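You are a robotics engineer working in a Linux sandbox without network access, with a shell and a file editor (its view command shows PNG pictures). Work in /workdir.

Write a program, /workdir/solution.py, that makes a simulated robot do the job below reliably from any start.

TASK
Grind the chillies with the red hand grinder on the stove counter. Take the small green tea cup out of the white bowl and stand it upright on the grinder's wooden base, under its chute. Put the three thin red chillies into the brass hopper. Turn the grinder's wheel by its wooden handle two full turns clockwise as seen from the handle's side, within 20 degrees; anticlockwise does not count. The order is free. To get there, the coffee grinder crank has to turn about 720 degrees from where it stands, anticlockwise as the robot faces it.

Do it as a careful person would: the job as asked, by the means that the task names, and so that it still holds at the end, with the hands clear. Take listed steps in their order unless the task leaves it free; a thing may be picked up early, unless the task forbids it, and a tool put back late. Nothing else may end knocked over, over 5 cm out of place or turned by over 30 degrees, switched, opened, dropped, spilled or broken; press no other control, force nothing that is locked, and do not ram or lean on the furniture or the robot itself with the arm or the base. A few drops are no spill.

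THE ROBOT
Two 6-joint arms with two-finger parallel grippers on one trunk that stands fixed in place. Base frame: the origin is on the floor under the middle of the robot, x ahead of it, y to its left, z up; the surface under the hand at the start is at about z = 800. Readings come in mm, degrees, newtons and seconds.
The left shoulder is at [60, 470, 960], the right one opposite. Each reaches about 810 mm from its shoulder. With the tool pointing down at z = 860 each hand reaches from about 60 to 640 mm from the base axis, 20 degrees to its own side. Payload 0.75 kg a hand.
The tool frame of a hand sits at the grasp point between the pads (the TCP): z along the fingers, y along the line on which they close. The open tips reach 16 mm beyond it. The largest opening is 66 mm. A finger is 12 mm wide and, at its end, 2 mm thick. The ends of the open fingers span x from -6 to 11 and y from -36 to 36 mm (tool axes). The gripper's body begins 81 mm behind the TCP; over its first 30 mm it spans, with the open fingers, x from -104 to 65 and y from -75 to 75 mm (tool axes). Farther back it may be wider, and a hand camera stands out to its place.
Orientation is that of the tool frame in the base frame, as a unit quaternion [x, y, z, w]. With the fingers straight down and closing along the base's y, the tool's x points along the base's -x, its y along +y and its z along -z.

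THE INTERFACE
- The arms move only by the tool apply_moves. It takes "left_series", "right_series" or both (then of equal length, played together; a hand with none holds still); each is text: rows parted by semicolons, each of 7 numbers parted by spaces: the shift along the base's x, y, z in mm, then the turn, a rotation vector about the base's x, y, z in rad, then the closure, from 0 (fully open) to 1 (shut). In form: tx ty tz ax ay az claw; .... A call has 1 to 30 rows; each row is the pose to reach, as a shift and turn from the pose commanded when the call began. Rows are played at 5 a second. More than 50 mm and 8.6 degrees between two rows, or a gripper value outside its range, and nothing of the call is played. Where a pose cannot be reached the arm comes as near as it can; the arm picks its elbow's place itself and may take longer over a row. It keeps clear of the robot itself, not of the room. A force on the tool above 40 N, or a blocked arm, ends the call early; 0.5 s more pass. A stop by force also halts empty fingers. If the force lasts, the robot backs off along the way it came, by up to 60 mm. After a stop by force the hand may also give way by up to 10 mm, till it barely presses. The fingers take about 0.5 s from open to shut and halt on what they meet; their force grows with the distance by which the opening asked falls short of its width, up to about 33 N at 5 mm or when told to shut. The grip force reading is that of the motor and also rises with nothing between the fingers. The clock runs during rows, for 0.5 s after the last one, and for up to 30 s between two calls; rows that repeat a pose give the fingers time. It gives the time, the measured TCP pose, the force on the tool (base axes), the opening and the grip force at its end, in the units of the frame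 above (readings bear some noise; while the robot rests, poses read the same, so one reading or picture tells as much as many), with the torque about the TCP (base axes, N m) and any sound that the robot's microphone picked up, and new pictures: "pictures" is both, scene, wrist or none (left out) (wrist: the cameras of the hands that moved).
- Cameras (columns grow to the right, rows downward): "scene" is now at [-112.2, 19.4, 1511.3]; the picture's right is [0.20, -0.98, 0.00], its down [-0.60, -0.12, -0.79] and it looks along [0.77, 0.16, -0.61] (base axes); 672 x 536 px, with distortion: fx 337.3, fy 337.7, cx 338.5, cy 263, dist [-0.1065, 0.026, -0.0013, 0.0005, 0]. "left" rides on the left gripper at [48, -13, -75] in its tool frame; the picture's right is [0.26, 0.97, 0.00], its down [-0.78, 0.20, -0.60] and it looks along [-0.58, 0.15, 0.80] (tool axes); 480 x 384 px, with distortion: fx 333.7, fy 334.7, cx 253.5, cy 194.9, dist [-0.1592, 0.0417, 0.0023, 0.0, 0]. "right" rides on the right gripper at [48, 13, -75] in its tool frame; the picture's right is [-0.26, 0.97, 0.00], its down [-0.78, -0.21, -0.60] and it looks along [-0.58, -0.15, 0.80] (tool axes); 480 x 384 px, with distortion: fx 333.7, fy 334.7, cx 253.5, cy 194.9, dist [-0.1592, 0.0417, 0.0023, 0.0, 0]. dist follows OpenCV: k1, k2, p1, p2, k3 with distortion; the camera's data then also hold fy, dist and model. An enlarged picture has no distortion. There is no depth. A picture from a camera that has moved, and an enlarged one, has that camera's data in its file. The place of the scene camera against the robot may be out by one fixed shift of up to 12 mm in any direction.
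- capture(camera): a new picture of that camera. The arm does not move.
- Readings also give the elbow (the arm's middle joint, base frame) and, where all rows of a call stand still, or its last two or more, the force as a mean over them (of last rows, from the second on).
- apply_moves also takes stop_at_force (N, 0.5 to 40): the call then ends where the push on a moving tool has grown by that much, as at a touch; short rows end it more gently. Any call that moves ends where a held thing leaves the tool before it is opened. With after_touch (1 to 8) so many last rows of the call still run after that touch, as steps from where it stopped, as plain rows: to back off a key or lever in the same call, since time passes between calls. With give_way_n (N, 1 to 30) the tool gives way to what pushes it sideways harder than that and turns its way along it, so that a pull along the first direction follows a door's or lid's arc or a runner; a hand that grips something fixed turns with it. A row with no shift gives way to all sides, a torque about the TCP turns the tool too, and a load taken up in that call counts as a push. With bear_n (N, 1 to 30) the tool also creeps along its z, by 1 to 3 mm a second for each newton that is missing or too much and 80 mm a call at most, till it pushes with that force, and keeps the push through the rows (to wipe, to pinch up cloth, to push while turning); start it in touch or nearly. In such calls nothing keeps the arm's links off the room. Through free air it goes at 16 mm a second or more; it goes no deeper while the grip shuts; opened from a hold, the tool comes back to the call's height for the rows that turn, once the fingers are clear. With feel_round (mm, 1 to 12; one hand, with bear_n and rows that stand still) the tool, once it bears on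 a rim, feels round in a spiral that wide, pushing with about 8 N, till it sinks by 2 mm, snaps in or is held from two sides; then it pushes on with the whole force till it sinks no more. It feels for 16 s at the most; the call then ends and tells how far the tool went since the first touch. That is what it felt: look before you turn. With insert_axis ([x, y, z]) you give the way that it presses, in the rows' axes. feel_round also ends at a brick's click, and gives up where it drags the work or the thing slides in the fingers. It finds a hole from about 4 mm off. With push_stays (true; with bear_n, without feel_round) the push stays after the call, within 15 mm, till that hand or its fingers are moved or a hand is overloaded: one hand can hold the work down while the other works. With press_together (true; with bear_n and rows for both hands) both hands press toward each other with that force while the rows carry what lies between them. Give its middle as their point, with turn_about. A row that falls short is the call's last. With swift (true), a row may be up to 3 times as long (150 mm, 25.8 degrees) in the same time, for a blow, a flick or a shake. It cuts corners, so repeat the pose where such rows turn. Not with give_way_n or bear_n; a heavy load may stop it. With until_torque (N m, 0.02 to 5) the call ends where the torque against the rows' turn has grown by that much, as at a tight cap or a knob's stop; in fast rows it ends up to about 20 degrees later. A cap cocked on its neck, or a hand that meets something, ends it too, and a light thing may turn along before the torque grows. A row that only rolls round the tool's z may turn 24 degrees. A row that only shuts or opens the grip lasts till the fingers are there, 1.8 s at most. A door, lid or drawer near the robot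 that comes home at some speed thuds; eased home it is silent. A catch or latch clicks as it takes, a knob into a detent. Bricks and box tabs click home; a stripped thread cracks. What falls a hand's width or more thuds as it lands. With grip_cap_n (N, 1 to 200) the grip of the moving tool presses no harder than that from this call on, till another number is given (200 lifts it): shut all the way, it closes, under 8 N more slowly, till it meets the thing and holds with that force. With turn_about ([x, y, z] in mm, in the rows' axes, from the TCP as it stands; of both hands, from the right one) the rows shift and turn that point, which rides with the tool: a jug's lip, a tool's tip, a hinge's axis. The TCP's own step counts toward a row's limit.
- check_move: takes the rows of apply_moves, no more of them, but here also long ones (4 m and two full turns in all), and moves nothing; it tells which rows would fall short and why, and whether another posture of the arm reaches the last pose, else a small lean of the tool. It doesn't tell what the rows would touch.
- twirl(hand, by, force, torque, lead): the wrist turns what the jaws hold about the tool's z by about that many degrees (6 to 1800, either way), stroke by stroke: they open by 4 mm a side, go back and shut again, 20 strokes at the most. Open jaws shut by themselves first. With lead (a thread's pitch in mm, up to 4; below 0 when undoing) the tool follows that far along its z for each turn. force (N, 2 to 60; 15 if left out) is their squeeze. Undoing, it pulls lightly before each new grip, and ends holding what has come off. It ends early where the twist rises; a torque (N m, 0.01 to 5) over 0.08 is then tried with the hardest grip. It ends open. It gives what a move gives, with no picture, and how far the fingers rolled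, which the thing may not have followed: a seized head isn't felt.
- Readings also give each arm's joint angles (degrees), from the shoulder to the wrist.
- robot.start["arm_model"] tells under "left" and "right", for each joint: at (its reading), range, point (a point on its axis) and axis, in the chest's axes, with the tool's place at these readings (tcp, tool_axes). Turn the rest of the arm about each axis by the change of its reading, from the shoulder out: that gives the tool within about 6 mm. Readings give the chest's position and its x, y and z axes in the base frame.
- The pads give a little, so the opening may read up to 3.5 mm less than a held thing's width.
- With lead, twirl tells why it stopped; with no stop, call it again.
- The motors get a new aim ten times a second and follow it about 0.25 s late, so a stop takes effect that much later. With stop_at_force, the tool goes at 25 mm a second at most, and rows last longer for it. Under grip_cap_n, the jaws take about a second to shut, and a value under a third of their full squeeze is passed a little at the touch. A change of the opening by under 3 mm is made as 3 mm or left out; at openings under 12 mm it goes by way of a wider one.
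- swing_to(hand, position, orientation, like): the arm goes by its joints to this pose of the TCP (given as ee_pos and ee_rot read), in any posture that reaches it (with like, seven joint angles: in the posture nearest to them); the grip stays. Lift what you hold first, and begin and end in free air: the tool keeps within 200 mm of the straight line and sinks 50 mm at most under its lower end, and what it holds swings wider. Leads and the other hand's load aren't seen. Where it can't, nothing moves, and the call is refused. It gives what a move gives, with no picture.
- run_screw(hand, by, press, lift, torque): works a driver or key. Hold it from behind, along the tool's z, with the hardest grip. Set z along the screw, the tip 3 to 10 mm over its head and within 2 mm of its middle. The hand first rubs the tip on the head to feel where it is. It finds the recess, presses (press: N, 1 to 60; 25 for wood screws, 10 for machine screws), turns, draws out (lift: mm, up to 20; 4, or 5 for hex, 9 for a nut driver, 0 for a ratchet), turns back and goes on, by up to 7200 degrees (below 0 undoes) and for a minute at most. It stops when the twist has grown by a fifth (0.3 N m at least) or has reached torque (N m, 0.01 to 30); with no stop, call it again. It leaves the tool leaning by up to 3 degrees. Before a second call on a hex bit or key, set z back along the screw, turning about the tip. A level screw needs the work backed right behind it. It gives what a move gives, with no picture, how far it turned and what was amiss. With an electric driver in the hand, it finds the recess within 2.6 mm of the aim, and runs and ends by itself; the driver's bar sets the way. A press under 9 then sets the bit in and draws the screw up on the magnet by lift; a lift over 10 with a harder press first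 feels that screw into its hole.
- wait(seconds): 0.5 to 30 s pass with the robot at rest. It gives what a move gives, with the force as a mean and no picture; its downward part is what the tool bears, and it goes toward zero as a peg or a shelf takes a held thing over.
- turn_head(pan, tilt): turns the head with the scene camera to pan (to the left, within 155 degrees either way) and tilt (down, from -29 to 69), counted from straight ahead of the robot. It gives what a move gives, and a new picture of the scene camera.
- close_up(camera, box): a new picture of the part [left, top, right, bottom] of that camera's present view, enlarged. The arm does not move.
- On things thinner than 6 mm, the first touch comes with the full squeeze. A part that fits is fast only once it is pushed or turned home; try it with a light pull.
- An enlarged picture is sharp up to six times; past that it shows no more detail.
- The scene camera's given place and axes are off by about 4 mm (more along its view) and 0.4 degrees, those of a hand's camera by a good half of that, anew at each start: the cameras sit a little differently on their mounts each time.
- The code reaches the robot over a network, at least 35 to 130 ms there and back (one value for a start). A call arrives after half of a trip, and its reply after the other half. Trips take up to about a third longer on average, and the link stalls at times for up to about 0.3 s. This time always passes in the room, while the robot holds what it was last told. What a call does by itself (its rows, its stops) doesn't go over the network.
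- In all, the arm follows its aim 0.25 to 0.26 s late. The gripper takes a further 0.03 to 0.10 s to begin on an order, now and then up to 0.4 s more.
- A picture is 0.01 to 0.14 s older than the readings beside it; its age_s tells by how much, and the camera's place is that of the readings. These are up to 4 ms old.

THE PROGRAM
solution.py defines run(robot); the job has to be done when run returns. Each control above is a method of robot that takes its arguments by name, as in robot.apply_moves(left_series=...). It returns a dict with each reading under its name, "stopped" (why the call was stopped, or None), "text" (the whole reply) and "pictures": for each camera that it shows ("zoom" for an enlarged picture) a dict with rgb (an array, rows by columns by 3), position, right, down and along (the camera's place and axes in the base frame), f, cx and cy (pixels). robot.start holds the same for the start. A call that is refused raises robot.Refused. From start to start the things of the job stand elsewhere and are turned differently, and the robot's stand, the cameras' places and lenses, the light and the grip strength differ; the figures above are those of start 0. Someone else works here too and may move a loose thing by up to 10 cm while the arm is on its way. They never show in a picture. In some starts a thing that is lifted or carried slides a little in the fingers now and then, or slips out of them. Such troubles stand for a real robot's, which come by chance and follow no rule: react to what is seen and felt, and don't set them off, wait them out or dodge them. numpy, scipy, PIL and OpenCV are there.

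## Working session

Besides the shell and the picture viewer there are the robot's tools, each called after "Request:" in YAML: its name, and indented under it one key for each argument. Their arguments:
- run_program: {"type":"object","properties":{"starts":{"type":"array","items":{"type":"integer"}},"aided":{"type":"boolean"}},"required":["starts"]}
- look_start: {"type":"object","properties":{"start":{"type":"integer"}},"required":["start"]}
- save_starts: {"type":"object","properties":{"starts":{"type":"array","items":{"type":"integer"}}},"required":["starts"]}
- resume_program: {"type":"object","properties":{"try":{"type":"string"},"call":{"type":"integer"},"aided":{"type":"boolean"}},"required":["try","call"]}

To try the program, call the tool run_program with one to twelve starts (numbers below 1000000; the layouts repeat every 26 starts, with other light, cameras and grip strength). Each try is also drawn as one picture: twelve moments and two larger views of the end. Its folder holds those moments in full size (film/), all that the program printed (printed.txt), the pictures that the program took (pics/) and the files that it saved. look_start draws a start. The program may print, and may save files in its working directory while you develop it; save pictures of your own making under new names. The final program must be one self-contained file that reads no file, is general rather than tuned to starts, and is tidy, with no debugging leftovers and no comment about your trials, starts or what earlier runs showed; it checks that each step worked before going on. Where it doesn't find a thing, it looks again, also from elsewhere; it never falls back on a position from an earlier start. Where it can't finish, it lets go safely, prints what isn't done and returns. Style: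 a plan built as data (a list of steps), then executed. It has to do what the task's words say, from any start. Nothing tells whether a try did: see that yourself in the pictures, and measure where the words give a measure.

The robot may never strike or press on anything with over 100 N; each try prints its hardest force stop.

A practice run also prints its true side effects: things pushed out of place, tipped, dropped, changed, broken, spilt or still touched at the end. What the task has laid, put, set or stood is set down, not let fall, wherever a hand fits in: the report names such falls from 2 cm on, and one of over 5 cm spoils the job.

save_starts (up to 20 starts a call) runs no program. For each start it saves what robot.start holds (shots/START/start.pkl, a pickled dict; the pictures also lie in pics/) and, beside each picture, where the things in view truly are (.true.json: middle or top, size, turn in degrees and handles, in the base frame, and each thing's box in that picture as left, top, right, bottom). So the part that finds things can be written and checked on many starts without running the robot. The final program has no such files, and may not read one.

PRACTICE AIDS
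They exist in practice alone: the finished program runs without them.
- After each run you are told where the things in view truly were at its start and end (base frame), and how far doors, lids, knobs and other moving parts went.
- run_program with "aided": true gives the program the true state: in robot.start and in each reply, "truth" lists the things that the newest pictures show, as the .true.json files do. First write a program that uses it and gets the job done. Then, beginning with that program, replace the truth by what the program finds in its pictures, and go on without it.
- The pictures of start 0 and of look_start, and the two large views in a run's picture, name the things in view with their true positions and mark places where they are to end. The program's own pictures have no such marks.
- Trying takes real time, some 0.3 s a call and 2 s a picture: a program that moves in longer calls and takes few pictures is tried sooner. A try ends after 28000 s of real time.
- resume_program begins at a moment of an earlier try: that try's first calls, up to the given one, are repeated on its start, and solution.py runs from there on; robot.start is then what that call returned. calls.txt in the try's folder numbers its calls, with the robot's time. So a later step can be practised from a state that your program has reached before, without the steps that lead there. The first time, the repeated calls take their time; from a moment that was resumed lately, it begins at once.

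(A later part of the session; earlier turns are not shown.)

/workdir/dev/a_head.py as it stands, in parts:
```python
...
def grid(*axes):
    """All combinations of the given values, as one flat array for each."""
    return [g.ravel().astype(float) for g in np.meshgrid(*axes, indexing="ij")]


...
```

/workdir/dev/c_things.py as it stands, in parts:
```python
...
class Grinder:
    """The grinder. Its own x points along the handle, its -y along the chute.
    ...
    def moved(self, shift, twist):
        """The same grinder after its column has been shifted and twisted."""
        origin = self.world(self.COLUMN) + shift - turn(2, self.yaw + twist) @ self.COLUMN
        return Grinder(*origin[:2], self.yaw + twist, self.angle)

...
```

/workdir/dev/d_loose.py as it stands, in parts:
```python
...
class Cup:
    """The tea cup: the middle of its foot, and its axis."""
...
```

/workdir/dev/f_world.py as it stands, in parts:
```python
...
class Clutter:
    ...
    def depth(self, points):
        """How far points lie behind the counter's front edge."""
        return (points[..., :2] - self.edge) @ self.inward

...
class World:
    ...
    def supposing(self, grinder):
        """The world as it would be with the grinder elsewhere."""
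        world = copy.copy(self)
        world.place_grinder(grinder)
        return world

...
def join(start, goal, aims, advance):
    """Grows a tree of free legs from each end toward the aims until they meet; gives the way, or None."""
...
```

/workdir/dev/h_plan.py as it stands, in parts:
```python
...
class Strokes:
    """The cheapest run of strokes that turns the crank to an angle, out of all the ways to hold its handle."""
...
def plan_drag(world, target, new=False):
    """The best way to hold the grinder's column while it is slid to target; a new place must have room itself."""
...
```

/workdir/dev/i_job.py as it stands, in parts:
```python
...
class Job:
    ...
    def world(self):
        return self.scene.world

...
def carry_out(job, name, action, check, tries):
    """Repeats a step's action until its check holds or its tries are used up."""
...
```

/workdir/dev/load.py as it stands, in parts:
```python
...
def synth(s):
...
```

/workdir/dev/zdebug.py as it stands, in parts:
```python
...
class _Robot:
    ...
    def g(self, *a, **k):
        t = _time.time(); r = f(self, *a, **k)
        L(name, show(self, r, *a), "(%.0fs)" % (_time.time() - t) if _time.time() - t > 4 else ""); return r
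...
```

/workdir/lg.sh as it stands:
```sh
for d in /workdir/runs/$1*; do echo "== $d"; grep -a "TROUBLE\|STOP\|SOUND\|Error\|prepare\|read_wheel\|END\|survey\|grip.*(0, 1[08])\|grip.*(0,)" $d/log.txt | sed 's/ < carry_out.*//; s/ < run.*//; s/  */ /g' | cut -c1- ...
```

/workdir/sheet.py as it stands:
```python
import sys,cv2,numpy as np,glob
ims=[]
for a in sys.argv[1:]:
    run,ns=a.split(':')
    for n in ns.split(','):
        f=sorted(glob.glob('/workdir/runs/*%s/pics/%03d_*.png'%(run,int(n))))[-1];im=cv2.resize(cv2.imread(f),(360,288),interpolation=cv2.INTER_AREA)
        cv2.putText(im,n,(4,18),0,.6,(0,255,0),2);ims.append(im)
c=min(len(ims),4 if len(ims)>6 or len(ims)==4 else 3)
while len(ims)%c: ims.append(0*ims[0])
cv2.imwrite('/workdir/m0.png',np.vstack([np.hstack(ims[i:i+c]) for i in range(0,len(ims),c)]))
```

View /workdir/m0.png

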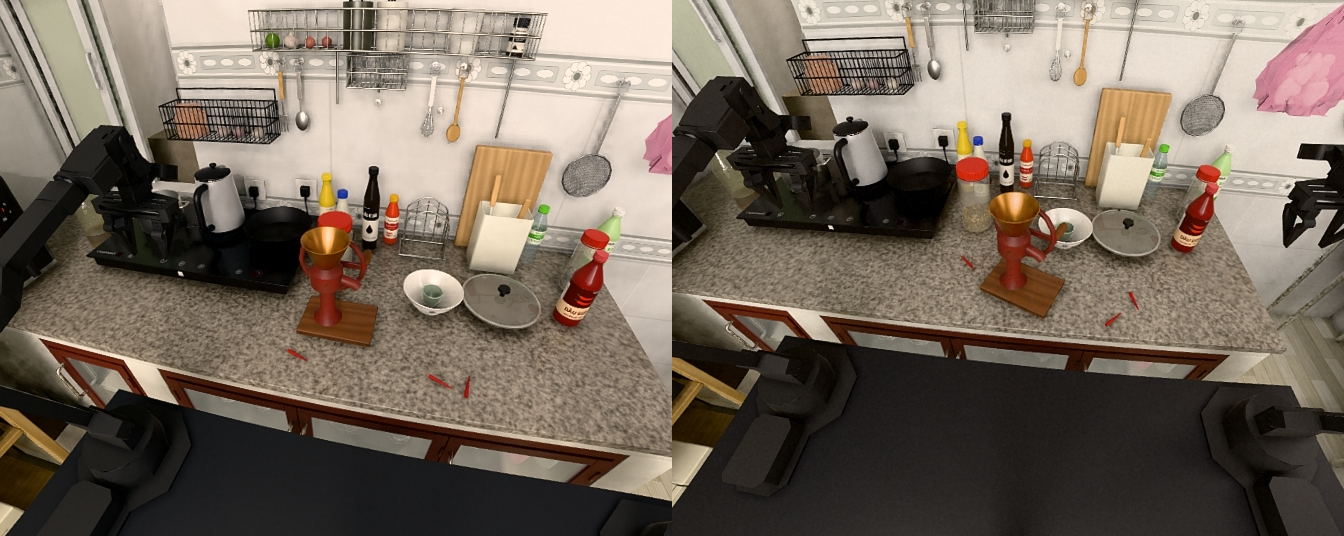

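```bash
cd /workdir; for s in 19 23; do echo == $s; grep -a -v "look \|route\|fit_near" runs/014_start$s/log.txt | sed 's/ < carry_out.*//; s/  */ /g; s/np.float64//' | cut -c1-250 | awk '/read_wheel/{exit} {print}'; done
```

```text
== 19
 10 1 find_cup True [638. -80.3 814. ] (12s)
 10 1 find_chillies ['[499.1 -31.1] -61 True', '[ 447.6 -202.8] -71 True', '[518.8 351.8] 149 False'] 
 10 1 survey [442.4 162.7 800. ] 32.9 angle None lift -10.6 jars [[688, 215, 1027], [769, -542, 1045], [677, -485, 1045]] bowl [635.9 -79.7 800. ] (27s)
 16 29 FORCE left [-28.5, 1.9, -2.5]
== 23
 10 1 find_cup True [ 594.8 -142. 814. ] (10s)
 10 1 find_chillies ['[ 380. -112.4] -97 True', '[ 326.2 -276.4] -9 True'] 
 10 1 survey [365.3 103.4 800. ] -11.2 angle 1.3155644536018372 lift -2.5 jars [[643, 156, 1027], [727, -620, 1045], [634, -557, 1045]] bowl [ 593.6 -141.7 800. ] (23s)
 18 38 prepare right 12.6 way [20, 180, -18, 32] z [ 33 -5 -93] at [ 302 -272 816] onward None (85s)
 23 58 grip ('right', ((32.0),), 32.0) 
 24 59 settle at [ 294.4 -271. 836.7] off [ 0. 0.8 -1. ] f [3.1 2.6 7.5] 
 26 62 STOP apply_moves t: 62.1 | left_ee_pos: [299.7, 470.9, 1158.0] | left_ee_rot: [-0.001, 1.0, 0.0, -0.005] | left_force: [0.5, -0.4, -1.0] | left_wrist_torque: [0.03, -0.02, 0.05] | left_width: 65.9 | left_finger_force: 0.1 | left_joint angles: 
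 26 62 TROUBLE the right arm was stopped: stopped in row 2 (right hand): the force on the tool passed its limit at 40 N (the readings are from after the stop); the commanded pose is now the measured one < play < settle < go < touch_down < take_chilli
 36 94 prepare left 9.3 way [20, 0, -18, 32] z [ 25 -27 -92] at [379 -93 820] onward None (91s)
 40 112 grip ('left', ((32.0),), 32.0) 
 41 113 FORCE left [-13.3, 25.6, -0.4]
 41 113 settle at [374.3 -89.2 840.7] off [0.7 0.1 1. ] f [-13.3 25.6 -0.4] 
 42 115 FORCE left [-13.5, 25.1, 4.9]
 43 116 settle at [380. -95.2 817.3] off [ 1.6 -0.6 3.2] f [-6.9 15.1 7.1] 
 44 117 FORCE left [13.4, -24.7, -5.8]
 45 120 grip ('left', (0, 10), 7.6) (8s)
 46 121 FORCE left [14.1, -26.3, -3.8]
 47 136 FORCE left [-14.7, 18.9, -17.0]
 50 139 settle at [ 373.5 133.7 1085.1] off [-0.3 -0.2 -1.4] f [ 14.7 -19.9 10.2] 
 52 142 settle at [ 376.4 134.8 1049.4] off [2.7 3.5 0.5] f [-4.5 12. -2.4] 
 53 143 grip ('left', (20,), 20.2) 
 54 146 FORCE left [-14.4, 20.5, -16.6]
 54 146 prepare right 12.1 way [20, 180, -18, 32] z [ 33 -5 -93] at [ 302 -272 816] onward None (13s)
 56 164 grip ('right', (66.0,), 65.9) 
 60 172 grip ('right', ((32.0),), 32.0) (4s)
 61 174 settle at [ 294.4 -271. 836.7] off [-0.5 0.1 0.7] f [2.4 1.3 7.2] 
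 62 176 FORCE right [-10.1, 0.3, 27.5]
 63 177 STOP apply_moves t: 176.7 | left_ee_pos: [297.7, 470.0, 1157.7] | left_ee_rot: [0.0, 1.0, 0.001, -0.004] | left_force: [-0.8, 2.1, -2.2] | left_wrist_torque: [-0.12, -0.35, -0.06] | left_width: 20.2 | left_finger_force: 0.0 | left_joint angle
 63 177 TROUBLE the right arm was stopped: stopped in row 2 (right hand): the force on the tool passed its limit at 40 N (the readings are from after the stop); the commanded pose is now the measured one < play < settle < go < touch_down < take_chill
 65 179 prepare right 12.7 way [20, 180, -18, 32] z [ 33 -5 -93] at [ 302 -272 816] onward None (24s)
 66 192 grip ('right', (66.0,), 65.9) (26s)
 70 196 grip ('right', ((32.0),), 32.0) 
 71 197 settle at [ 294.5 -270.9 836.7] off [-1. -0.4 -0.2] f [2.4 1.4 7.1] 
 72 200 STOP apply_moves t: 199.6 | left_ee_pos: [297.5, 469.7, 1157.8] | left_ee_rot: [0.001, 1.0, 0.002, -0.005] | left_force: [0.2, 0.8, -0.5] | left_wrist_torque: [-0.07, -0.09, -0.02] | left_width: 20.2 | left_finger_force: 0.1 | left_joint angl
 72 200 TROUBLE the right arm was stopped: stopped in row 7 (right hand): the force on the tool passed its limit at 40 N (the readings are from after the stop); the commanded pose is now the measured one < play < follow < go < touch_down < take_chill
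 74 202 prepare right 14.1 way [10, 180, -18, 32] z [ 17 -2 -98] at [ 304 -272 816] onward None (13s)
 75 216 grip ('right', (66.0,), 65.9) (27s)
 79 219 grip ('right', ((32.0),), 32.0) (4s)
 80 221 settle at [ 299.9 -271.9 838.2] off [0.5 0.5 1.2] f [3.2 0. 7.4] 
 82 224 STOP apply_moves t: 224.0 | left_ee_pos: [297.4, 469.7, 1157.8] | left_ee_rot: [0.001, 1.0, 0.002, -0.006] | left_force: [-1.1, -0.7, 0.3] | left_wrist_torque: [-0.03, -0.03, 0.0] | left_width: 20.2 | left_finger_force: 0.1 | left_joint angle
 82 224 TROUBLE the right arm was stopped: stopped in row 2 (right hand): the force on the tool passed its limit at 48 N (the readings are from after the stop); the commanded pose is now the measured one < play < settle < go < touch_down < take_chill
 84 226 prepare right 12.0 way [10, 180, -18, 32] z [ 17 -2 -98] at [ 304 -272 816] onward None (17s)
 85 239 grip ('right', (66.0,), 65.9) (27s)
 89 242 grip ('right', ((32.0),), 32.0) 
 90 244 settle at [ 299.7 -271.9 838.2] off [ 0.2 -0.8 1.3] f [3. 1.4 7.2] 
 91 246 FORCE right [-7.1, -2.1, 27.8]
 92 247 STOP apply_moves t: 247.2 | left_ee_pos: [297.4, 469.8, 1157.7] | left_ee_rot: [0.001, 1.0, 0.002, -0.006] | left_force: [-0.1, 0.0, 0.6] | left_wrist_torque: [-0.04, 0.03, -0.01] | left_width: 20.2 | left_finger_force: 0.0 | left_joint angle
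 92 247 TROUBLE the right arm was stopped: stopped in row 2 (right hand): the force on the tool passed its limit at 42 N (the readings are from after the stop); the commanded pose is now the measured one < play < settle < go < touch_down < take_chill
 94 250 prepare right 15.6 way [0, 180, -18, 32] z [ 0 0 -100] at [ 306 -272 816] onward None (23s)
 95 262 grip ('right', (66.0,), 65.9) (28s)
 99 266 grip ('right', ((32.0),), 32.0) 
100 268 settle at [ 305.4 -272.9 838.6] off [ 0.5 -0.7 0.4] f [2.9 0.2 6.6] 
102 270 FORCE right [-1.4, -2.0, 37.5]
102 270 settle at [ 305.4 -272.9 811.6] off [1.3 0.6 5.9] f [-1.4 -2. 37.5] 
104 274 grip ('right', (0, 10), 7.2) (8s)
106 283 FORCE right [-12.8, -27.7, -15.2]
109 286 settle at [ 370.8 132.3 1098.6] off [-0.1 -1.9 0.1] f [-2.7 -2.7 3.8] 
110 288 FORCE right [-14.5, -28.0, -8.2]
110 288 settle at [ 377.7 144.2 1069. ] off [-0.2 -1.7 1.3] f [-14.5 -28. -8.2] 
111 289 grip ('right', (20,), 20.2) 
120 298 find_chillies [] 
122 302 find_chillies [] 
124 308 find_chillies [] 
128 314 find_chillies [] 
133 328 find_chillies ['[506.7 183.5] -31 True'] 
133 328 prepare left 15.3 way [50, 0, -18, 32] z [ 59 -49 -63] at [486 197 819] onward None (13s)
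134 342 grip ('left', (66.0,), 65.9) (26s)
140 351 grip ('left', ((32.0),), 32.0) 
141 352 settle at [476.5 208.1 833. ] off [-1.4 -0.2 -1.7] f [-11.3 6.5 5. ] 
143 355 settle at [489.5 197.1 817. ] off [ 1.1 -1.3 2.5] f [-14.7 8.8 11.4] 
145 359 grip ('left', (0, 10), 7.2) (7s)
152 380 settle at [ 373.6 132.8 1091.7] off [ 0.1 0.2 -0.4] f [ 2.5 -2.3 7.8] 
154 383 settle at [ 376.7 127.5 1056.8] off [-7. -3.8 -1.3] f [-24.1 13. -3.9] 
155 384 grip ('left', (20,), 19.8) 
156 387 prepare right 6.1 way [37, 0, 43] z [ 49 34 -79] at [ 592 -143 864] onward None (5s)
158 394 grip ('right', (66.0,), 65.9) 
161 399 find_cup True [ 595.8 -141.5 814. ] 
165 405 settle at [ 583. -150.3 881.7] off [0.1 0.2 0.1] f [19.7 11.9 -4.4] (5s)
166 405 find_cup True [ 596.7 -141.5 814. ] 
171 411 settle at [ 594.9 -142.8 864.1] off [0. 0.1 0.7] f [ 6.2 3.7 -8.7] (7s)
172 413 grip ('right', (0, 18), 56.9) 
178 424 settle at [354.1 50.5 882.1] off [ 1. -0.1 0.1] f [ -9.3 -16.3 0.4] 
180 427 grip ('right', (66.0,), 65.9) 
182 430 find_cup True [353.5 51.5 818. ] 
190 437 find_chillies [] 
190 437 find_cup True [353. 50.7 818. ] 
```

```bash
cd /workdir; cat > lf.sh <<'E'
grep -a -v "look \|route\|fit_near" /workdir/runs/$1/log.txt | sed 's/ < carry_out.*//; s/  */ /g; s/np.float64//; s/the force on the tool passed its limit//; s/(the readings are.*measured one//; s/the \(right\|left\) arm was stopped: //' | grep -av " STOP \|grip ('[a-z]*', (*([2-6]" | cut -c1-${4:-170} | sed -n ${2:-1},${3:-200}p
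E
sh lf.sh 014_start19 4 95
```

```text
 16 29 FORCE left [-28.5, 1.9, -2.5]
 21 37 read_wheel True -0.26562201976776123 (67s)
 30 93 prepare right 12.4 way [0, 0, -18, 32] z [ 0 0 -100] at [ 442 -188 816] onward [352.4 -17.3 804.5] (182s)
 35 130 settle at [ 442.8 -188. 838.6] off [-0.3 0.6 1.1] f [4.3 2.5 6.4] 
 36 132 settle at [ 442.8 -188. 814.6] off [ 0.3 -0.5 1.4] f [0.7 1.8 8.3] 
 38 136 grip ('right', (0, 10), 7.9) (8s)
 44 149 prepare left 2.8 way [20, 180, -18, 32] z [ 34 0 -93] at [328 -17 816] onward None (10s)
 50 174 settle at [321.3 -17.7 836.7] off [-0.6 0.2 0. ] f [ 2.9 -5. 5.4] 
 52 178 FORCE left [-12.1, 24.6, 8.7]
 52 178 settle at [328.9 -17.7 814.1] off [ 0.6 -1.2 3.4] f [-12.1 24.6 8.7] 
 54 181 grip ('left', (0, 10), 0.0) (5s)
 54 181 TROUBLE the fingers did not close on the chilli < take_chilli < feed_chilli
 57 184 prepare left 10.1 way [30, 180, -9, 32] z [ 49 -17 -85] at [487 -19 817] onward None (9s)
 63 200 settle at [476.4 -15.8 836.2] off [-0.4 0.6 1.1] f [ 2.9 -5.7 5.6] 
 65 204 settle at [487.2 -19.6 814.4] off [-0. -3.2 6.3] f [-15.8 20.7 8.8] 
 67 208 grip ('left', (0, 10), 6.1) (7s)
 68 210 FORCE left [15.3, -23.4, -3.0]
 75 228 settle at [ 428.6 187.9 1078.1] off [-1.9 -1.2 -0.8] f [-16.3 7. -1.6] (11s)
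 77 232 settle at [ 431.7 187.9 1042.4] off [ 0.5 0.6 -1.2] f [-3.4 -0.4 3.5] (4s)
 82 246 find_chillies ['[352.4 -17.3] 0 True', '[522.2 349.7] 150 False'] 
 82 246 prepare left 4.3 way [0, 180, -18, 32] z [ 0 0 -100] at [540 339 816] onward None (12s)
 88 264 FORCE left [-34.7, 11.7, 9.9]
 89 265 TROUBLE stopped in row 2 (left hand):  at 40 N  < play < settle < go < take_chilli < feed_chilli
 89 265 prepare left 3.1 way [20, 0, -18, 32] z [ 34 0 -93] at [332 -17 818] onward None (19s)
 95 288 find_chillies ['[418.3 25.2] 3 True', '[522.2 349.7] 150 False'] 
 95 288 TROUBLE the chilli does not lie as expected < take_chilli < feed_chilli
 95 288 prepare left 3.1 way [30, 0, -18, 32] z [ 49 3 -86] at [396 23 818] onward None (9s)
100 303 settle at [385.5 23.1 837.2] off [-0.3 0.1 -0.2] f [-8.7 16.5 3.2] 
102 306 settle at [396.5 23.8 814.2] off [-1.3 -2.4 5.3] f [-10.9 8.3 13.1] 
104 310 grip ('left', (0, 10), 7.8) (7s)
106 325 FORCE left [18.5, -15.8, 15.6]
109 328 settle at [ 431.5 186.6 1085.6] off [-0.1 0. 0.3] f [ 17. -14.9 9.1] 
111 331 settle at [ 433.9 184.6 1049.8] off [-4.8 -6.2 -0.3] f [ 11. -19. 7.5] (4s)
116 343 find_chillies ['[527.7 346.9] 149 False'] 
116 343 prepare left 4.7 way [-10, 180, -18, 32] z [ 14 -8 -98] at [543 337 817] onward None (9s)
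122 363 settle at [543.9 337.3 839.3] off [-1.1 0.5 -0.3] f [-15.7 4.7 1.4] 
123 365 TROUBLE stopped in row 6 (left hand):  at 40 N  < play < follow < go < touch_down < take_chilli < feed_chilli
126 372 find_chillies ['[531.1 345.4] 150 True'] 
126 372 prepare left 6.1 way [-10, 180, -18, 32] z [ 15 -8 -98] at [547 336 817] onward None (9s)
132 393 settle at [544.1 337.4 839.3] off [-1.5 0.1 -0.1] f [-16.6 5.3 1.9] 
133 395 TROUBLE stopped in row 7 (left hand):  at 40 N  < play < follow < go < touch_down < take_chilli < feed_chilli
133 395 prepare left 6.6 way [-30, 180, -9, 32] z [ 43 -24 -86] at [535 342 818] onward None (11s)
140 414 settle at [526.9 347.2 837.2] off [-1.3 -0.1 -0.8] f [-13.1 3.7 3.9] 
142 417 settle at [536.5 341.7 814.2] off [2.4 0.3 5.7] f [-18.5 7.3 17.8] 
144 421 grip ('left', (0, 10), 6.6) (5s)
149 438 settle at [ 427.4 180.6 1079. ] off [-1.3 -0.6 0.9] f [ 19.1 -13.3 9.3] 
151 442 settle at [ 427.9 177.5 1043.3] off [-0.3 -0.3 -1.7] f [-1. 0.1 3.3] 
153 446 prepare right 7.5 way [40, 0, 43] z [ 49 40 -76] at [636 -81 863] onward None 
158 457 find_cup True [638.5 -79.3 814. ] 
162 464 FORCE right [25.6, 16.9, -3.2]
163 465 settle at [625.5 -89.8 880.8] off [-1.2 -1.5 -0.9] f [-4.6 -1.5 -8.6] (9s)
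164 465 find_cup True [638. -78.1 814. ] 
165 467 FORCE right [-24.0, -16.4, 1.4]
169 471 settle at [636. -79.8 864. ] off [-2. -0.6 -3.6] f [13.9 9.2 -6.5] (7s)
170 473 FORCE right [25.8, 15.7, 0.1]
170 473 grip ('right', (0, 18), 57.8) 
175 484 FORCE right [-22.0, -28.4, -1.3]
176 485 settle at [469.7 116.6 882. ] off [-1.5 1.2 -0.2] f [-12.9 -15.8 1.2] 
179 490 FORCE right [-22.3, -27.5, -0.8]
179 490 TROUBLE stopped in row 4 (right hand):  at 40 N  < play < follow < go < leave_cup < stand_cup
181 492 FORCE right [19.8, 25.1, -1.4]
189 499 find_chillies [] 
189 499 find_cup True [473.4 127. 818. ] 
192 505 read_wheel True 0.4024372100830078 (15s)
192 505 prepare 76 l40:30/195 l120:15/285 l210:0/30 l300:30/135 l370:30/180 l480:15/255 l570:0/30 l660:30/135 l719:30/180 
198 518 settle at [568.7 177.5 962.3] off [-0.3 0.3 0.6] f [21. -5. -5.4] (5s)
199 520 grip ('left', (0, 12), 22.9) (6s)
202 527 stroke left 1 0-40 (44s)
207 536 FORCE left [26.6, -10.4, 7.4]
207 536 settle at [ 547.4 188.9 1016.5] off [ 1. 0.2 -0.1] f [ 26.6 -10.4 7.4] 
208 538 grip ('left', (0, 12), 22.3) (6s)
212 550 stroke left 1 40-120 (53s)
216 559 settle at [ 498.9 286.2 1035.3] off [ 0.7 -0.2 -0.1] f [-2.5 1.7 -8.8] 
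217 562 grip ('left', (0, 12), 20.8) (6s)
221 576 stroke left 1 120-210 (57s)
222 582 FORCE left [-29.4, 7.6, -5.1]
228 589 settle at [471.9 305.2 917.8] off [ 1.7 -0.1 -3.4] f [25.6 -6.8 -0.6] (8s)
229 592 grip ('left', (0, 12), 20.7) (6s)
233 603 stroke left 1 210-300 (66s)
240 612 settle at [545.6 213.2 887.6] off [ 0.9 -0.2 -1.6] f [ 3.9 -1.9 4.8] (10s)
241 615 grip ('left', (0, 12), 20.2) (6s)
245 624 stroke left 1 300-370 (53s)
249 632 FORCE left [29.7, -11.6, 3.4]
250 633 settle at [567.7 179.6 976.8] off [0.6 0.2 0.2] f [-4. 0.6 -9. ] (5s)
251 636 grip ('left', (0, 12), 23.7) (9s)
255 649 stroke left 1 370-480 (66s)
260 661 settle at [ 498.9 286.2 1035.3] off [-0.7 -0.5 -0.5] f [20. -8.5 6.4] 
261 664 grip ('left', (0, 12), 20.6) (8s)
265 679 stroke left 1 480-570 (80s)
266 685 FORCE left [-29.4, 8.4, -6.1]
272 691 settle at [471.9 305.2 917.8] off [-0.1 0. -2.2] f [22.9 -8.2 0.1] (9s)
273 694 grip ('left', (0, 12), 21.1) (6s)
```

```bash
cd /workdir; cat > t23.py <<'E'
exec(open('dev/load.py').read())
ims=[]
for run in sys.argv[1:]:
    D=pickle.load(open('runs/'+run+'/data.pkl','rb'));corner,rgb,known=D['counter'];h=D['height']
    im=rgb[...,::-1].copy();H=cv2.resize(h.astype(np.float32),im.shape[:2],interpolation=cv2.INTER_NEAREST)
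    for lev,col in ((1,(0,0,255)),(240,(255,0,255))):
        cs=cv2.findContours(np.uint8(H>lev),cv2.RETR_LIST,cv2.CHAIN_APPROX_NONE)[0];cv2.drawContours(im,cs,-1,col,2)
    for x in range(200,901,100):
        for y in range(-600,801,100): cv2.circle(im,tuple(np.int32(np.array([x,y])-corner)),5 if y==0 or x==500 else 3,(0,255,0),-1)
    ims.append(cv2.resize(im.transpose(1,0,2)[::-1,::-1][200:900],None,fx=.75,fy=.75,interpolation=cv2.INTER_AREA))
cv2.imwrite('m1.png',np.vstack(ims))
E
python3 t23.py 014_start19; ls runs/014_start19/pics | grep png | tr '\n' ' ' | sed 's/.png//g' | cut -c1-900
```

```text
000_left 000_right 000_scene 001_scene 002_scene 003_zoom 004_zoom 005_zoom 006_zoom 007_zoom 008_zoom 009_zoom 010_zoom 012_zoom 016_left 020_left 023_left 025_left 031_right 034_right 038_right 041_zoom 042_right 052_right 060_zoom 061_left 076_zoom 077_left 088_zoom 089_left 101_left 105_zoom 106_left 115_zoom 116_left 119_zoom 120_left 130_zoom 131_left 140_left 143_zoom 144_left 151_left 155_zoom 156_left 164_zoom 165_left 175_zoom 176_left 185_zoom 186_right 193_right 202_zoom 203_right 213_zoom 214_zoom 215_zoom 216_zoom 217_zoom 218_zoom 219_zoom 220_zoom 222_left 226_zoom 235_zoom 246_zoom 256_zoom 269_zoom 281_zoom 293_zoom 303_zoom 316_zoom 325_zoom 329_right 334_zoom 335_zoom 336_zoom 337_zoom 338_zoom 339_zoom 340_zoom 
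```

View /workdir/m1.png

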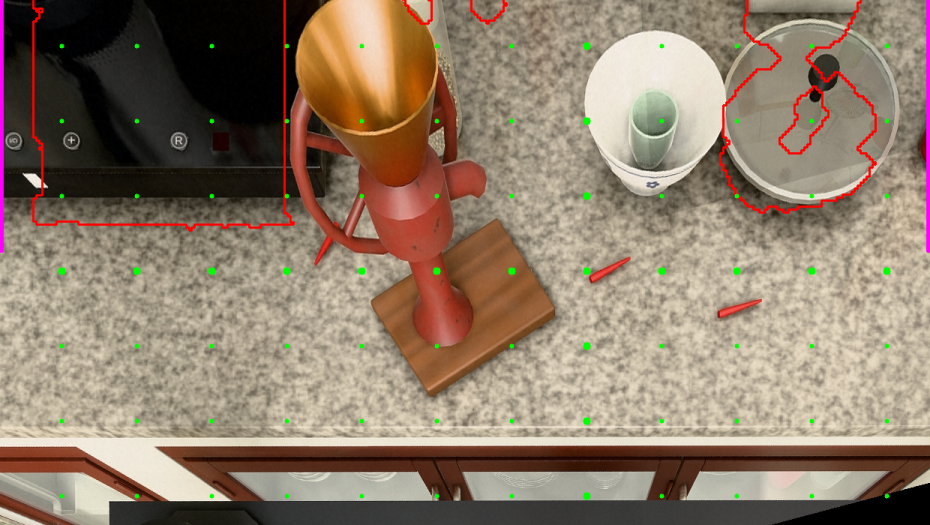

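```bash
cd /workdir; sh lf.sh 014_start21 1 175 160 | awk '/read_wheel/{exit} {print}' | grep -v FORCE
```

```text
 10 1 find_cup True [670.3 -84.8 814. ] (10s)
 10 1 find_chillies ['[463.9 213.2] 30 True', '[ 547.3 -334.8] -83 True'] 
 10 1 survey [509.8 81.3 800. ] -90.3 angle -0.966204646974802 lift -10.5 jars [[722, 208, 1027], [808, -547, 1045], [708, -489, 1045]] bowl [667.2 -84.2 800. ]
 18 42 prepare right 22.8 way [-10, 180, -9, 32] z [ -2 17 -98] at [ 546 -325 817] onward [ 389.8 -158.7 804.5] (100s)
 21 59 find_chillies ['[425.8 -79.9] 82 True'] 
 21 59 TROUBLE the chilli does not lie as expected < take_chilli < feed_chilli
 29 83 prepare left 20.8 way [-40, 180, -18, 42] z [ 38 -51 -76] at [420 -93 817] onward None (63s)
 34 95 settle at [412.1 -81.8 834.6] off [-0.9 0.7 0.6] f [-12.3 18.2 2.9] 
 36 98 settle at [420.6 -93. 814.7] off [ 0.3 -1. 3.2] f [-9.7 13.4 7.9] 
 38 103 grip ('left', (0, 10), 7.1) (10s)
 43 114 settle at [ 542.3 79. 1080.8] off [-1.7 -0.1 1.4] f [ 1.8 -2.4 7.2] 
 44 117 settle at [ 551.2 71.6 1049. ] off [-1.6 0.5 0.4] f [ 1.2 -0.4 5.1] 
 54 126 find_chillies ['[463.9 213.2] 30 True', '[ 547.2 -334.6] -83 True'] 
 54 126 prepare right 24.1 way [-10, 0, -9, 32] z [ -2 17 -98] at [ 546 -330 816] onward [ 389.8 -158.7 804.5] (14s)
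 59 148 settle at [ 547.7 -334.2 838.2] off [1.4 0.2 0.4] f [4.2 1.2 5.8] 
 60 150 settle at [ 547.3 -330.4 814.6] off [-1. 0.9 0.4] f [4.9 0. 6.4] 
 62 154 grip ('right', (0, 10), 0.0) (5s)
 62 154 TROUBLE the fingers did not close on the chilli < take_chilli < feed_chilli
 65 158 prepare left 8.8 way [0, 180, -18, 32] z [ 0 0 -100] at [446 202 816] onward None 
 72 176 settle at [444.6 201.6 838.6] off [ 0.7 -0.2 -0.1] f [ 3.3 -1.7 4.7] 
 73 178 settle at [444.6 201.6 813.6] off [0.2 0.4 2. ] f [ 3.4 -3.1 9.3] 
 75 182 grip ('left', (0, 10), 7.8) (7s)
 80 193 settle at [ 542.3 79. 1087.8] off [-0.1 0.4 0.5] f [ 3.8 -2. 6.9] 
 81 195 settle at [ 551.2 71.6 1056. ] off [-2.4 -1. 1.4] f [ 2.4 -3. 6.4] 
 83 199 prepare right 22.8 way [-10, 0, -9, 32] z [ -2 17 -98] at [ 546 -330 816] onward [ 389.8 -158.7 804.5] (29s)
 88 224 find_chillies [] 
 88 224 TROUBLE the chilli does not lie as expected < take_chilli < feed_chilli
 96 229 find_chillies ['[ 614.6 -366.2] -82 True'] 
 96 229 prepare right 40.3 way [-20, 0, 0, 42] z [ 21 26 -93] at [ 610 -371 816] onward [389.8 -68.7 804.5] (19s)
 99 252 find_chillies [] 
 99 252 TROUBLE the chilli does not lie as expected < take_chilli < feed_chilli
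107 258 find_chillies ['[ 614.6 -366.2] -82 True'] 
107 258 prepare right 39.7 way [-30, 180, 0, 42] z [ 42 30 -85] at [ 611 -367 821] onward [389.8 -68.7 804.5] (31s)
112 287 settle at [ 601.6 -373.9 840. ] off [-0.9 0.4 0.7] f [-17.4 -1.8 3. ] 
113 289 settle at [ 610.9 -367.3 817.2] off [-0.4 -0. 2.1] f [-19.4 -2.5 7.2] 
115 294 grip ('right', (0, 10), 0.6) (10s)
115 294 TROUBLE the fingers did not close on the chilli < take_chilli < feed_chilli
118 297 prepare right 43.0 way [-20, 0, 0, 42] z [ 21 26 -93] at [ 610 -371 816] onward [ 389.8 -158.7 804.5] (20s)
122 323 find_chillies [] 
122 323 TROUBLE the chilli does not lie as expected < take_chilli < feed_chilli
130 330 find_chillies ['[ 615.8 -367.3] -84 True'] 
130 330 prepare right 45.0 way [-30, 180, 0, 42] z [ 43 28 -85] at [ 612 -368 821] onward [389.8 -68.7 804.5] (21s)
135 357 settle at [ 602.5 -374.1 840. ] off [-1.7 -0. -0.7] f [-17.9 -2.8 3.8] 
137 360 settle at [ 612.1 -367.7 816.2] off [ 2.5 -0.1 3.2] f [ 2.4 -1.1 10.9] 
139 364 grip ('right', (0, 10), 0.1) (7s)
139 364 TROUBLE the fingers did not close on the chilli < take_chilli < feed_chilli
142 369 prepare right 42.9 way [-30, 0, 0, 42] z [ 43 28 -85] at [ 609 -372 818] onward [ 389.8 -158.7 804.5] (22s)
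146 396 find_chillies [] 
146 396 TROUBLE the chilli does not lie as expected < take_chilli < feed_chilli
154 402 find_chillies ['[ 611.5 -366.2] -100 True'] 
154 402 prepare right 37.9 way [-20, 0, 0, 32] z [ 19 27 -93] at [ 607 -371 816] onward [ 389.8 -158.7 804.5] (22s)
157 425 find_chillies [] 
157 425 TROUBLE the chilli does not lie as expected < take_chilli < feed_chilli
165 431 find_chillies ['[ 611.5 -366.2] -100 True'] 
165 431 prepare right 40.7 way [-30, 180, 0, 32] z [ 41 31 -85] at [ 608 -367 820] onward [389.8 -68.7 804.5] (20s)
170 459 settle at [ 598.6 -374.2 839.1] off [-1.3 0.1 -0.2] f [-17. -2. 3.] 
172 462 settle at [ 607.7 -367.2 815.4] off [ 2. -0.5 4.4] f [-2.7 -2.7 12.1] 
174 467 grip ('right', (0, 10), 0.0) (8s)
174 467 TROUBLE the fingers did not close on the chilli < take_chilli < feed_chilli
177 470 prepare right 39.0 way [-20, 0, -9, 42] z [ 28 19 -93] at [ 608 -360 816] onward [389.8 -68.7 804.5] (19s)
181 495 find_chillies [] 
181 495 TROUBLE the chilli does not lie as expected < take_chilli < feed_chilli
189 502 find_chillies ['[ 615.4 -367.5] -117 True'] 
189 502 prepare right 16.7 way [49, 180, 43] z [ 69 28 -65] at [663 -87 859] onward None 
193 512 find_cup True [670.8 -85.9 814. ] 
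198 519 settle at [649.1 -95. 874.1] off [1.1 0. 1.3] f [ 9.7 5.2 -6.7] (8s)
199 519 find_cup True [673.1 -86. 814. ] 
204 525 settle at [666.7 -88.6 859.7] off [ 0.2 -0.4 1. ] f [-18.7 -12.8 3.7] (13s)
205 527 grip ('right', (0, 18), 54.6) (6s)
206 530 TROUBLE stopped in row 10 (right hand): the held thing left the tool; the commanded pose is now the measured one < play < follow < go < take_cup < stand
220 541 find_cup True [669.4 -74.4 814. ] 
220 541 prepare right 16.9 way [49, 180, 43] z [ 56 50 -65] at [664 -79 859] onward None 
224 551 find_cup True [669.3 -74.5 814. ] 
226 556 settle at [651.8 -90.2 874.1] off [ 0.1 0.4 -0.4] f [-24.6 -14.3 2.8] 
227 556 find_cup True [672.9 -72.8 814. ] 
232 562 settle at [667.8 -77.4 859.7] off [1. 0.3 3.8] f [-16. -10.1 5.6] (12s)
233 564 grip ('right', (0, 18), 58.4) (5s)
238 590 settle at [508.6 -75.5 859.7] off [-0.2 -0.1 -0.8] f [-8.7 -6.5 4.4] 
242 597 find_cup True [508.3 -71.8 800. ] 
242 597 prepare right 2.5 way [64, 0, 39] z [ 16 88 -43] at [507 -76 844] onward None 
245 607 find_cup True [508.9 -69.8 800. ] 
249 613 settle at [504.5 -94.3 854. ] off [ 0.7 -0. 0.5] f [ 2.6 0.7 -6.3] (10s)
250 613 find_cup False [508.9 -69.8 800. ] 
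255 618 settle at [508. -74.9 844.3] off [-0.2 0.5 0.5] f [-3.2 -3.2 -6.8] (11s)
256 620 grip ('right', (0, 18), 57.7) 
262 635 settle at [452.7 80.7 876.3] off [ 0.3 -0.2 -1.5] f [-12. -25.5 4.9] 
266 641 find_cup False [457.8 81.6 818. ] 
275 649 find_cup True [457.1 78.5 818. ] 
282 649 find_chillies ['[ 615.4 -367.5] -117 True'] 
282 649 find_cup True [457.9 78.6 818. ] 
282 649 prepare right 33.6 way [-30, 0, 0, 32] z [ 36 37 -85] at [ 610 -373 817] onward [389.8 -68.7 804.5] (20s)
285 676 find_chillies [] 
285 676 TROUBLE the chilli does not lie as expected < take_chilli < feed_chilli
293 682 find_chillies ['[ 615.5 -367.4] -117 True'] 
293 682 prepare right 38.8 way [-20, 180, 0, 32] z [ 37 8 -92] at [ 613 -366 820] onward [ 389.8 -158.7 804.5] (16s)
298 707 settle at [ 606. -369.5 840.7] off [-0.6 0. 0.3] f [-19.1 -4.6 2.4] 
300 710 settle at [ 614.1 -367.7 815.3] off [1.5 0.7 5. ] f [-25. -3.5 9.7] 
302 714 grip ('right', (0, 10), 0.0) (7s)
302 714 TROUBLE the fingers did not close on the chilli < take_chilli < feed_chilli
305 718 prepare right 36.0 way [-40, 180, 0, 32] z [ 58 28 -75] at [ 610 -369 819] onward [389.8 -68.7 804.5] (17s)
311 741 settle at [ 594. -374. 836.5] off [-1.4 -1.1 0.4] f [-14. -1.5 5.3] 
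313 744 settle at [ 607. -367.7 814.9] off [ 2. -0.2 5.3] f [-18.8 -2.8 14.4] 
315 749 grip ('right', (0, 10), 0.0) (6s)
315 749 TROUBLE the fingers did not close on the chilli < take_chilli < feed_chilli
318 753 prepare right 35.5 way [-20, 0, 0, 32] z [ 26 20 -93] at [ 610 -371 816] onward [389.8 -68.7 804.5] (18s)
323 780 find_chillies [] 
323 780 TROUBLE the chilli does not lie as expected < take_chilli < feed_chilli
331 786 find_chillies ['[ 609.8 -364. ] -129 True'] 
331 786 prepare right 32.5 way [-20, 180, 0, 32] z [ 21 26 -93] at [ 608 -365 818] onward [389.8 -68.7 804.5] (13s)
336 807 settle at [ 606.4 -370.9 838.8] off [-1.4 -1.3 0.2] f [-20.7 -3. 1.9] 
338 810 settle at [ 611.3 -365.1 813.1] off [ 1.4 -0.8 3.1] f [-24. -5.1 6.3] 
340 814 grip ('right', (0, 10), 7.0) (7s)
346 829 prepare left 10.1 way [-20, 180, -18, 32] z [ 24 -24 -93] at [401 -80 818] onward None 
353 849 settle at [396.4 -73.5 838.8] off [-1.7 0.4 1.5] f [-15.7 26. -0.3] 
355 852 settle at [401.7 -78.9 816.1] off [-1.3 -0.5 1.9] f [-16.6 24. 2.7] 
357 857 grip ('left', (0, 10), 8.8) (7s)
362 868 settle at [ 542.3 79. 1080.8] off [-1.8 -0.1 0.7] f [ 2. -1.4 7.2] 
363 870 settle at [ 551.2 71.6 1049. ] off [-0.3 0.6 0.2] f [-0.9 0.8 4.7] 
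```

```bash
cd /workdir; ls runs/014_start21/pics | grep 'right.png' | tr '\n' ' ' | sed 's/_right.png//g'; grep -a "look right" runs/014_start21/log.txt | cut -c1-4 | tr '\n' ' '; grep -n "" runs/014_start21/printed.txt | tail -5
```

```text
000 015 018 022 026 071 107 119 131 144 156 170 182 194 208 220 227 253 256 267 272 275 280 292 297 317 329 342 357 369 378  13   15   18   21   57   88   99  110  122  133  146  157  168  181  193  199  224  227  237  242  245  250  261  266  285  296  309  323  334  343  20:Done: put the chillies into the hopper.
21:Done: stand the cup under the chute.
22:Done: turn the wheel twice.
23:Done: put the grinder back.
24:Done: draw the hands back.
```

```bash
cd /workdir; python3 sheet.py 014_start21:26,71,107,119,131,144,156,182,317,329,342,369
```

```text
(no output)
```

View /workdir/m0.png

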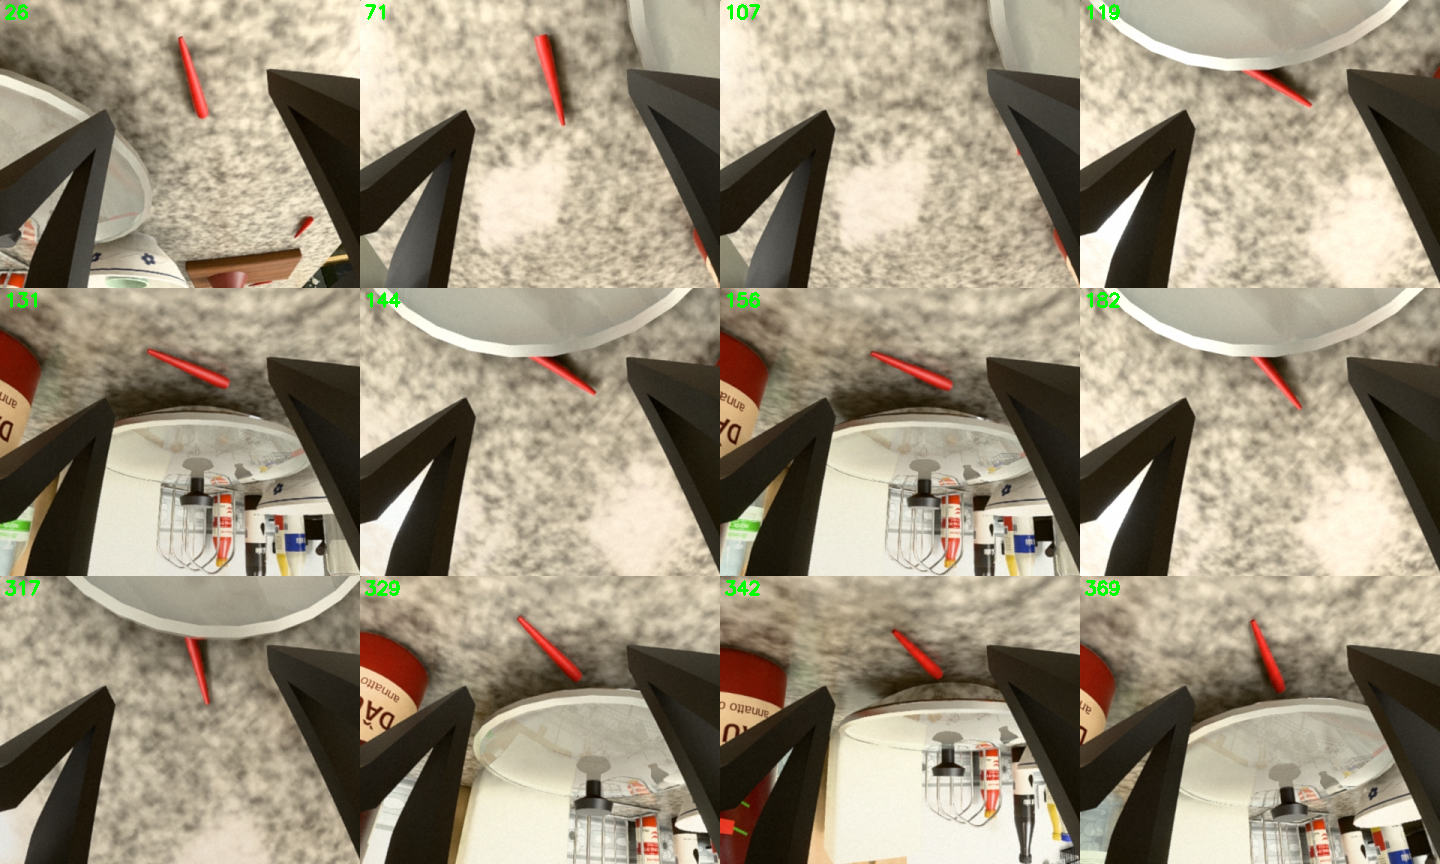

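```bash
cd /workdir; grep -a "" runs/014_start21/log.txt | sed 's/ < carry_out.*//; s/  */ /g; s/np.float64//' | awk '/read_wheel/{p=1} p{print}' | grep -av "FORCE\|fit_near\|grip" | cut -c1-170 | head -60; sed -n 278,296p dev/f_world.py
```

```text
366 874 read_wheel True -1.1138601787388325 
366 874 prepare 54 r148:75/165 r218:60/150 r278:45/180 r438:75/210 r578:60/150 r618:45/180 r719:60/210 (6s)
366 874 route 1 
368 886 route 1 
372 894 settle at [456.5 -29.8 959.8] off [ 0.4 0.6 -0.5] f [-17.3 -9.1 5.2] 
378 913 stroke right 1 -1-149 (76s)
378 913 route 3 
385 928 settle at [ 609.8 -30. 1005.9] off [-0.6 -1.1 -0.4] f [-20.4 -12.7 2.4] 
390 942 stroke right -1 149-219 (58s)
390 942 route 3 
398 954 settle at [604. -17.5 909.7] off [0.7 0.5 0.4] f [-16. -8.2 7.4] 
402 966 stroke right 1 219-279 (51s)
402 966 route 2 
409 975 settle at [525.2 -30.2 880.3] off [-0.4 -0. -0.9] f [-19.2 -9.3 5.6] (9s)
415 993 stroke right 1 279-439 (77s)
415 993 route 4 
421 1008 settle at [ 522.1 -29.5 1043.4] off [ 0.6 0.6 -0.9] f [-16.6 -10.5 4.8] 
427 1029 stroke right -1 439-579 (99s)
427 1029 route 3 
434 1041 settle at [604. -17.5 909.7] off [-0.8 1.2 -0.2] f [-15.4 -10.5 7.5] 
438 1051 stroke right 1 579-619 (48s)
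438 1051 route 5 
443 1059 settle at [554.1 -29.7 880.2] off [-0.4 0. -0.4] f [-17.1 -11.8 4.4] 
448 1074 stroke right -1 619-719 (64s)
448 1074 route 1 
452 1084 read_wheel True 714.7609780095518 
459 1084 find_chillies [] 
459 1084 find_cup True [456.3 78.6 818. ] 
459 1084 END
            def advance(a, b):
                """How far the straight way from a to b is free."""
                steps = arm.steps([a, b], 12.0)
                blocked = np.flatnonzero(~free(steps))
                return b if not len(blocked) else steps[blocked[0] - 2] if blocked[0] > 2 else a

            if advance(ends[0], goal) is goal:
                return [goal]
            t = np.clip(chance.uniform(-0.3, 1.3, (count, 1)), 0, 1)
            size = chance.uniform(0.2, 1.5, (count, 1))
            tcp = tcps[0] + t * (tcps[1] - tcps[0]) + size * chance.normal((0, 0, 0.3 * above), (90, 90, 60), (count, 3))
            tool = arm.pose(ends[0] + t * (ends[1] - ends[0]))[1]
            if steady:
                tool = turn(2, bearing(tool[..., 1]) - bearing(tools[0, :, 1]) + chance.normal(0, 25, count)) @ tools[0]
            else:
                tool = rotmat(size * chance.normal(0, 0.25, (count, 3))) @ tool
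            tcp -= tool[:, :, 2] * chance.uniform(0, 70, (count, 1))
            q, spare = (np.concatenate(v) for v in zip(*(arm.solve(tcp, tool, f) for f in set(np.sign(ends[:, 4])))))
            q = q[spare > 1]
```

```bash
cd /workdir; cat runs/014_start21/printed.txt; grep -a -B3 -A6 "no free way" runs/014_start*/log.txt | grep -av start0 | cut -c1-220 | head -50
```

```text
While trying to put the chillies into the hopper: the chilli does not lie as expected.
While trying to put the chillies into the hopper: the fingers did not close on the chilli.
While trying to put the chillies into the hopper: the chilli does not lie as expected.
While trying to put the chillies into the hopper: the chilli does not lie as expected.
While trying to put the chillies into the hopper: the fingers did not close on the chilli.
While trying to put the chillies into the hopper: the chilli does not lie as expected.
While trying to put the chillies into the hopper: the fingers did not close on the chilli.
While trying to put the chillies into the hopper: the chilli does not lie as expected.
While trying to put the chillies into the hopper: the chilli does not lie as expected.
While trying to put the chillies into the hopper: the fingers did not close on the chilli.
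While trying to put the chillies into the hopper: the chilli does not lie as expected.
While trying to stand the cup under the chute: the right arm was stopped: stopped in row 10 (right hand): the held thing left the tool; the commanded pose is now the measured one.
While trying to stand the cup under the chute: there is no free way for the right arm.
While trying to stand the cup under the chute: there is no free way for the right arm.
While trying to stand the cup under the chute: there is no free way for the right arm.
While trying to put the chillies into the hopper: the chilli does not lie as expected.
While trying to put the chillies into the hopper: the fingers did not close on the chilli.
While trying to put the chillies into the hopper: the fingers did not close on the chilli.
While trying to put the chillies into the hopper: the chilli does not lie as expected.
Done: put the chillies into the hopper.
Done: stand the cup under the chute.
Done: turn the wheel twice.
Done: put the grinder back.
Done: draw the hands back.
runs/014_start21/log.txt-231   561 FORCE right [-27.4, -15.7, 3.8]
runs/014_start21/log.txt-232   562 settle at [667.8 -77.4 859.7] off [1.  0.3 3.8] f [-16.  -10.1   5.6] (12s)
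runs/014_start21/log.txt-233   564 grip ('right', (0, 18), 58.4) (5s)
runs/014_start21/log.txt:234   566 TROUBLE there is no free way for the right arm < route < move < leave_cup < stand_cup < carry_out
runs/014_start21/log.txt:234   566 TROUBLE there is no free way for the right arm < route < move < leave_cup < stand_cup < carry_out
runs/014_start21/log.txt:234   566 TROUBLE there is no free way for the right arm < route < move < leave_cup < stand_cup < carry_out
runs/014_start21/log.txt-234   566 route 3 
runs/014_start21/log.txt-236   587 fit_near 0.72 [509.9  81.3 800. ] -90.3 
runs/014_start21/log.txt-237   587 look right sightings 17 err [-10.2   6.1  -5.6  -0.4  -1.3   1.5   0.4  -0.8  -1.9] nudge [-0.1 -0.5 -0.4] 
runs/014_start21/log.txt-238   590 settle at [508.6 -75.5 859.7] off [-0.2 -0.1 -0.8] f [-8.7 -6.5  4.4] 
runs/014_start21/log.txt-240   594 grip ('right', (66.0,), 65.9) (4s)
runs/014_start21/log.txt-242   597 look right sightings 18 err [-10.3   6.3  -5.7  -0.4  -1.3   1.6   0.3  -0.8  -2. ] nudge [ 0.2 -0.  -0.3] 
```

```bash
cd /workdir; nproc; free -g | head -2; cat > t24.py <<'E'
import os;os.environ['OMP_NUM_THREADS']='1';os.environ['OPENBLAS_NUM_THREADS']='1'
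exec(open('dev/load.py').read())
s=int(sys.argv[1])
W=synth(s);g=W.grinder;W.chillies=[];W.cup=Cup(g.world(Grinder.CUP_SPOT))
board=np.array(grid([-1,1],[-1,1],1)).T*Grinder.BASE
room=W.clutter.depth(g.world(board)).min()
print(s,g.origin,g.yaw,'room',room)
for back in (0,40,80,120,160):
    if back>room+45: break
    out=[]
    for side in (-100,-50,0,50,100):
        t=g.moved(np.array([-back,side,0.]),0);t0=time.time()
        c=Strokes(W.supposing(t),720).cost;d=plan_drag(W,t,True).cost
        out.append('%4.0f/%3.0f'%(min(c,999),min(d,999)))
    print('  back',back,' '.join(out),'%.0fs'%(time.time()-t0),flush=True)
E
for s in 0 18 5 6 15 23; do python3 t24.py $s > o_$s.txt & done; wait; cat o_{0,18,5,6,15,23}.txt
```

```text
2
               total        used        free      shared  buff/cache   available
Mem:               3           0           3           0           0           3
0 [520. 163. 800.] -2.0 room 168.5526924384132
  back 0  999/  3  999/  3  999/  3  999/999  999/999 3s
  back 40  999/  3  999/  3  999/  3  999/  3  999/999 4s
  back 80  999/  3  999/  3  999/  3  999/  3  999/  3 6s
  back 120  151/  3  182/  3  999/  3  999/  3  138/  3 5s
  back 160  100/  3   96/  3   99/  3   86/  3   74/  3 3s
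18 [428.  29. 800.] -23.0 room 46.49154740940179
  back 0  999/  3  999/  3  999/  3  999/  3  999/  3 6s
  back 40  111/999  121/999  140/999  137/999  158/999 7s
  back 80   68/999   79/999   93/999  109/999  110/999 5s
5 [413.   4. 800.] -30.0 room 24.378221735089312
  back 0  124/  3  120/  3  132/  3  185/  3  999/  3 7s
  back 40   68/999   75/999   91/999  114/999  140/999 8s
6 [437.  -9. 800.] -9.0 room 24.218369654317257
  back 0  193/  3  999/  3  194/  3  195/  3  999/  3 6s
  back 40  114/999  122/999  129/999  125/999  137/999 7s
15 [390.  59. 800.] -29.0 room 2.2956584756086045
  back 0  112/  3  114/  3  134/  3  165/  3  170/  3 8s
  back 40   63/999   78/999   94/999  114/999  120/999 7s
23 [359. 108. 800.] -12.0 room 41.73849886685764
  back 0  137/  3  115/  3  143/  3  999/  3  999/  3 7s
  back 40   91/999   96/999  100/999  103/999   89/999 7s
  back 80   76/999   74/999   64/999   61/999   52/999 3s
```

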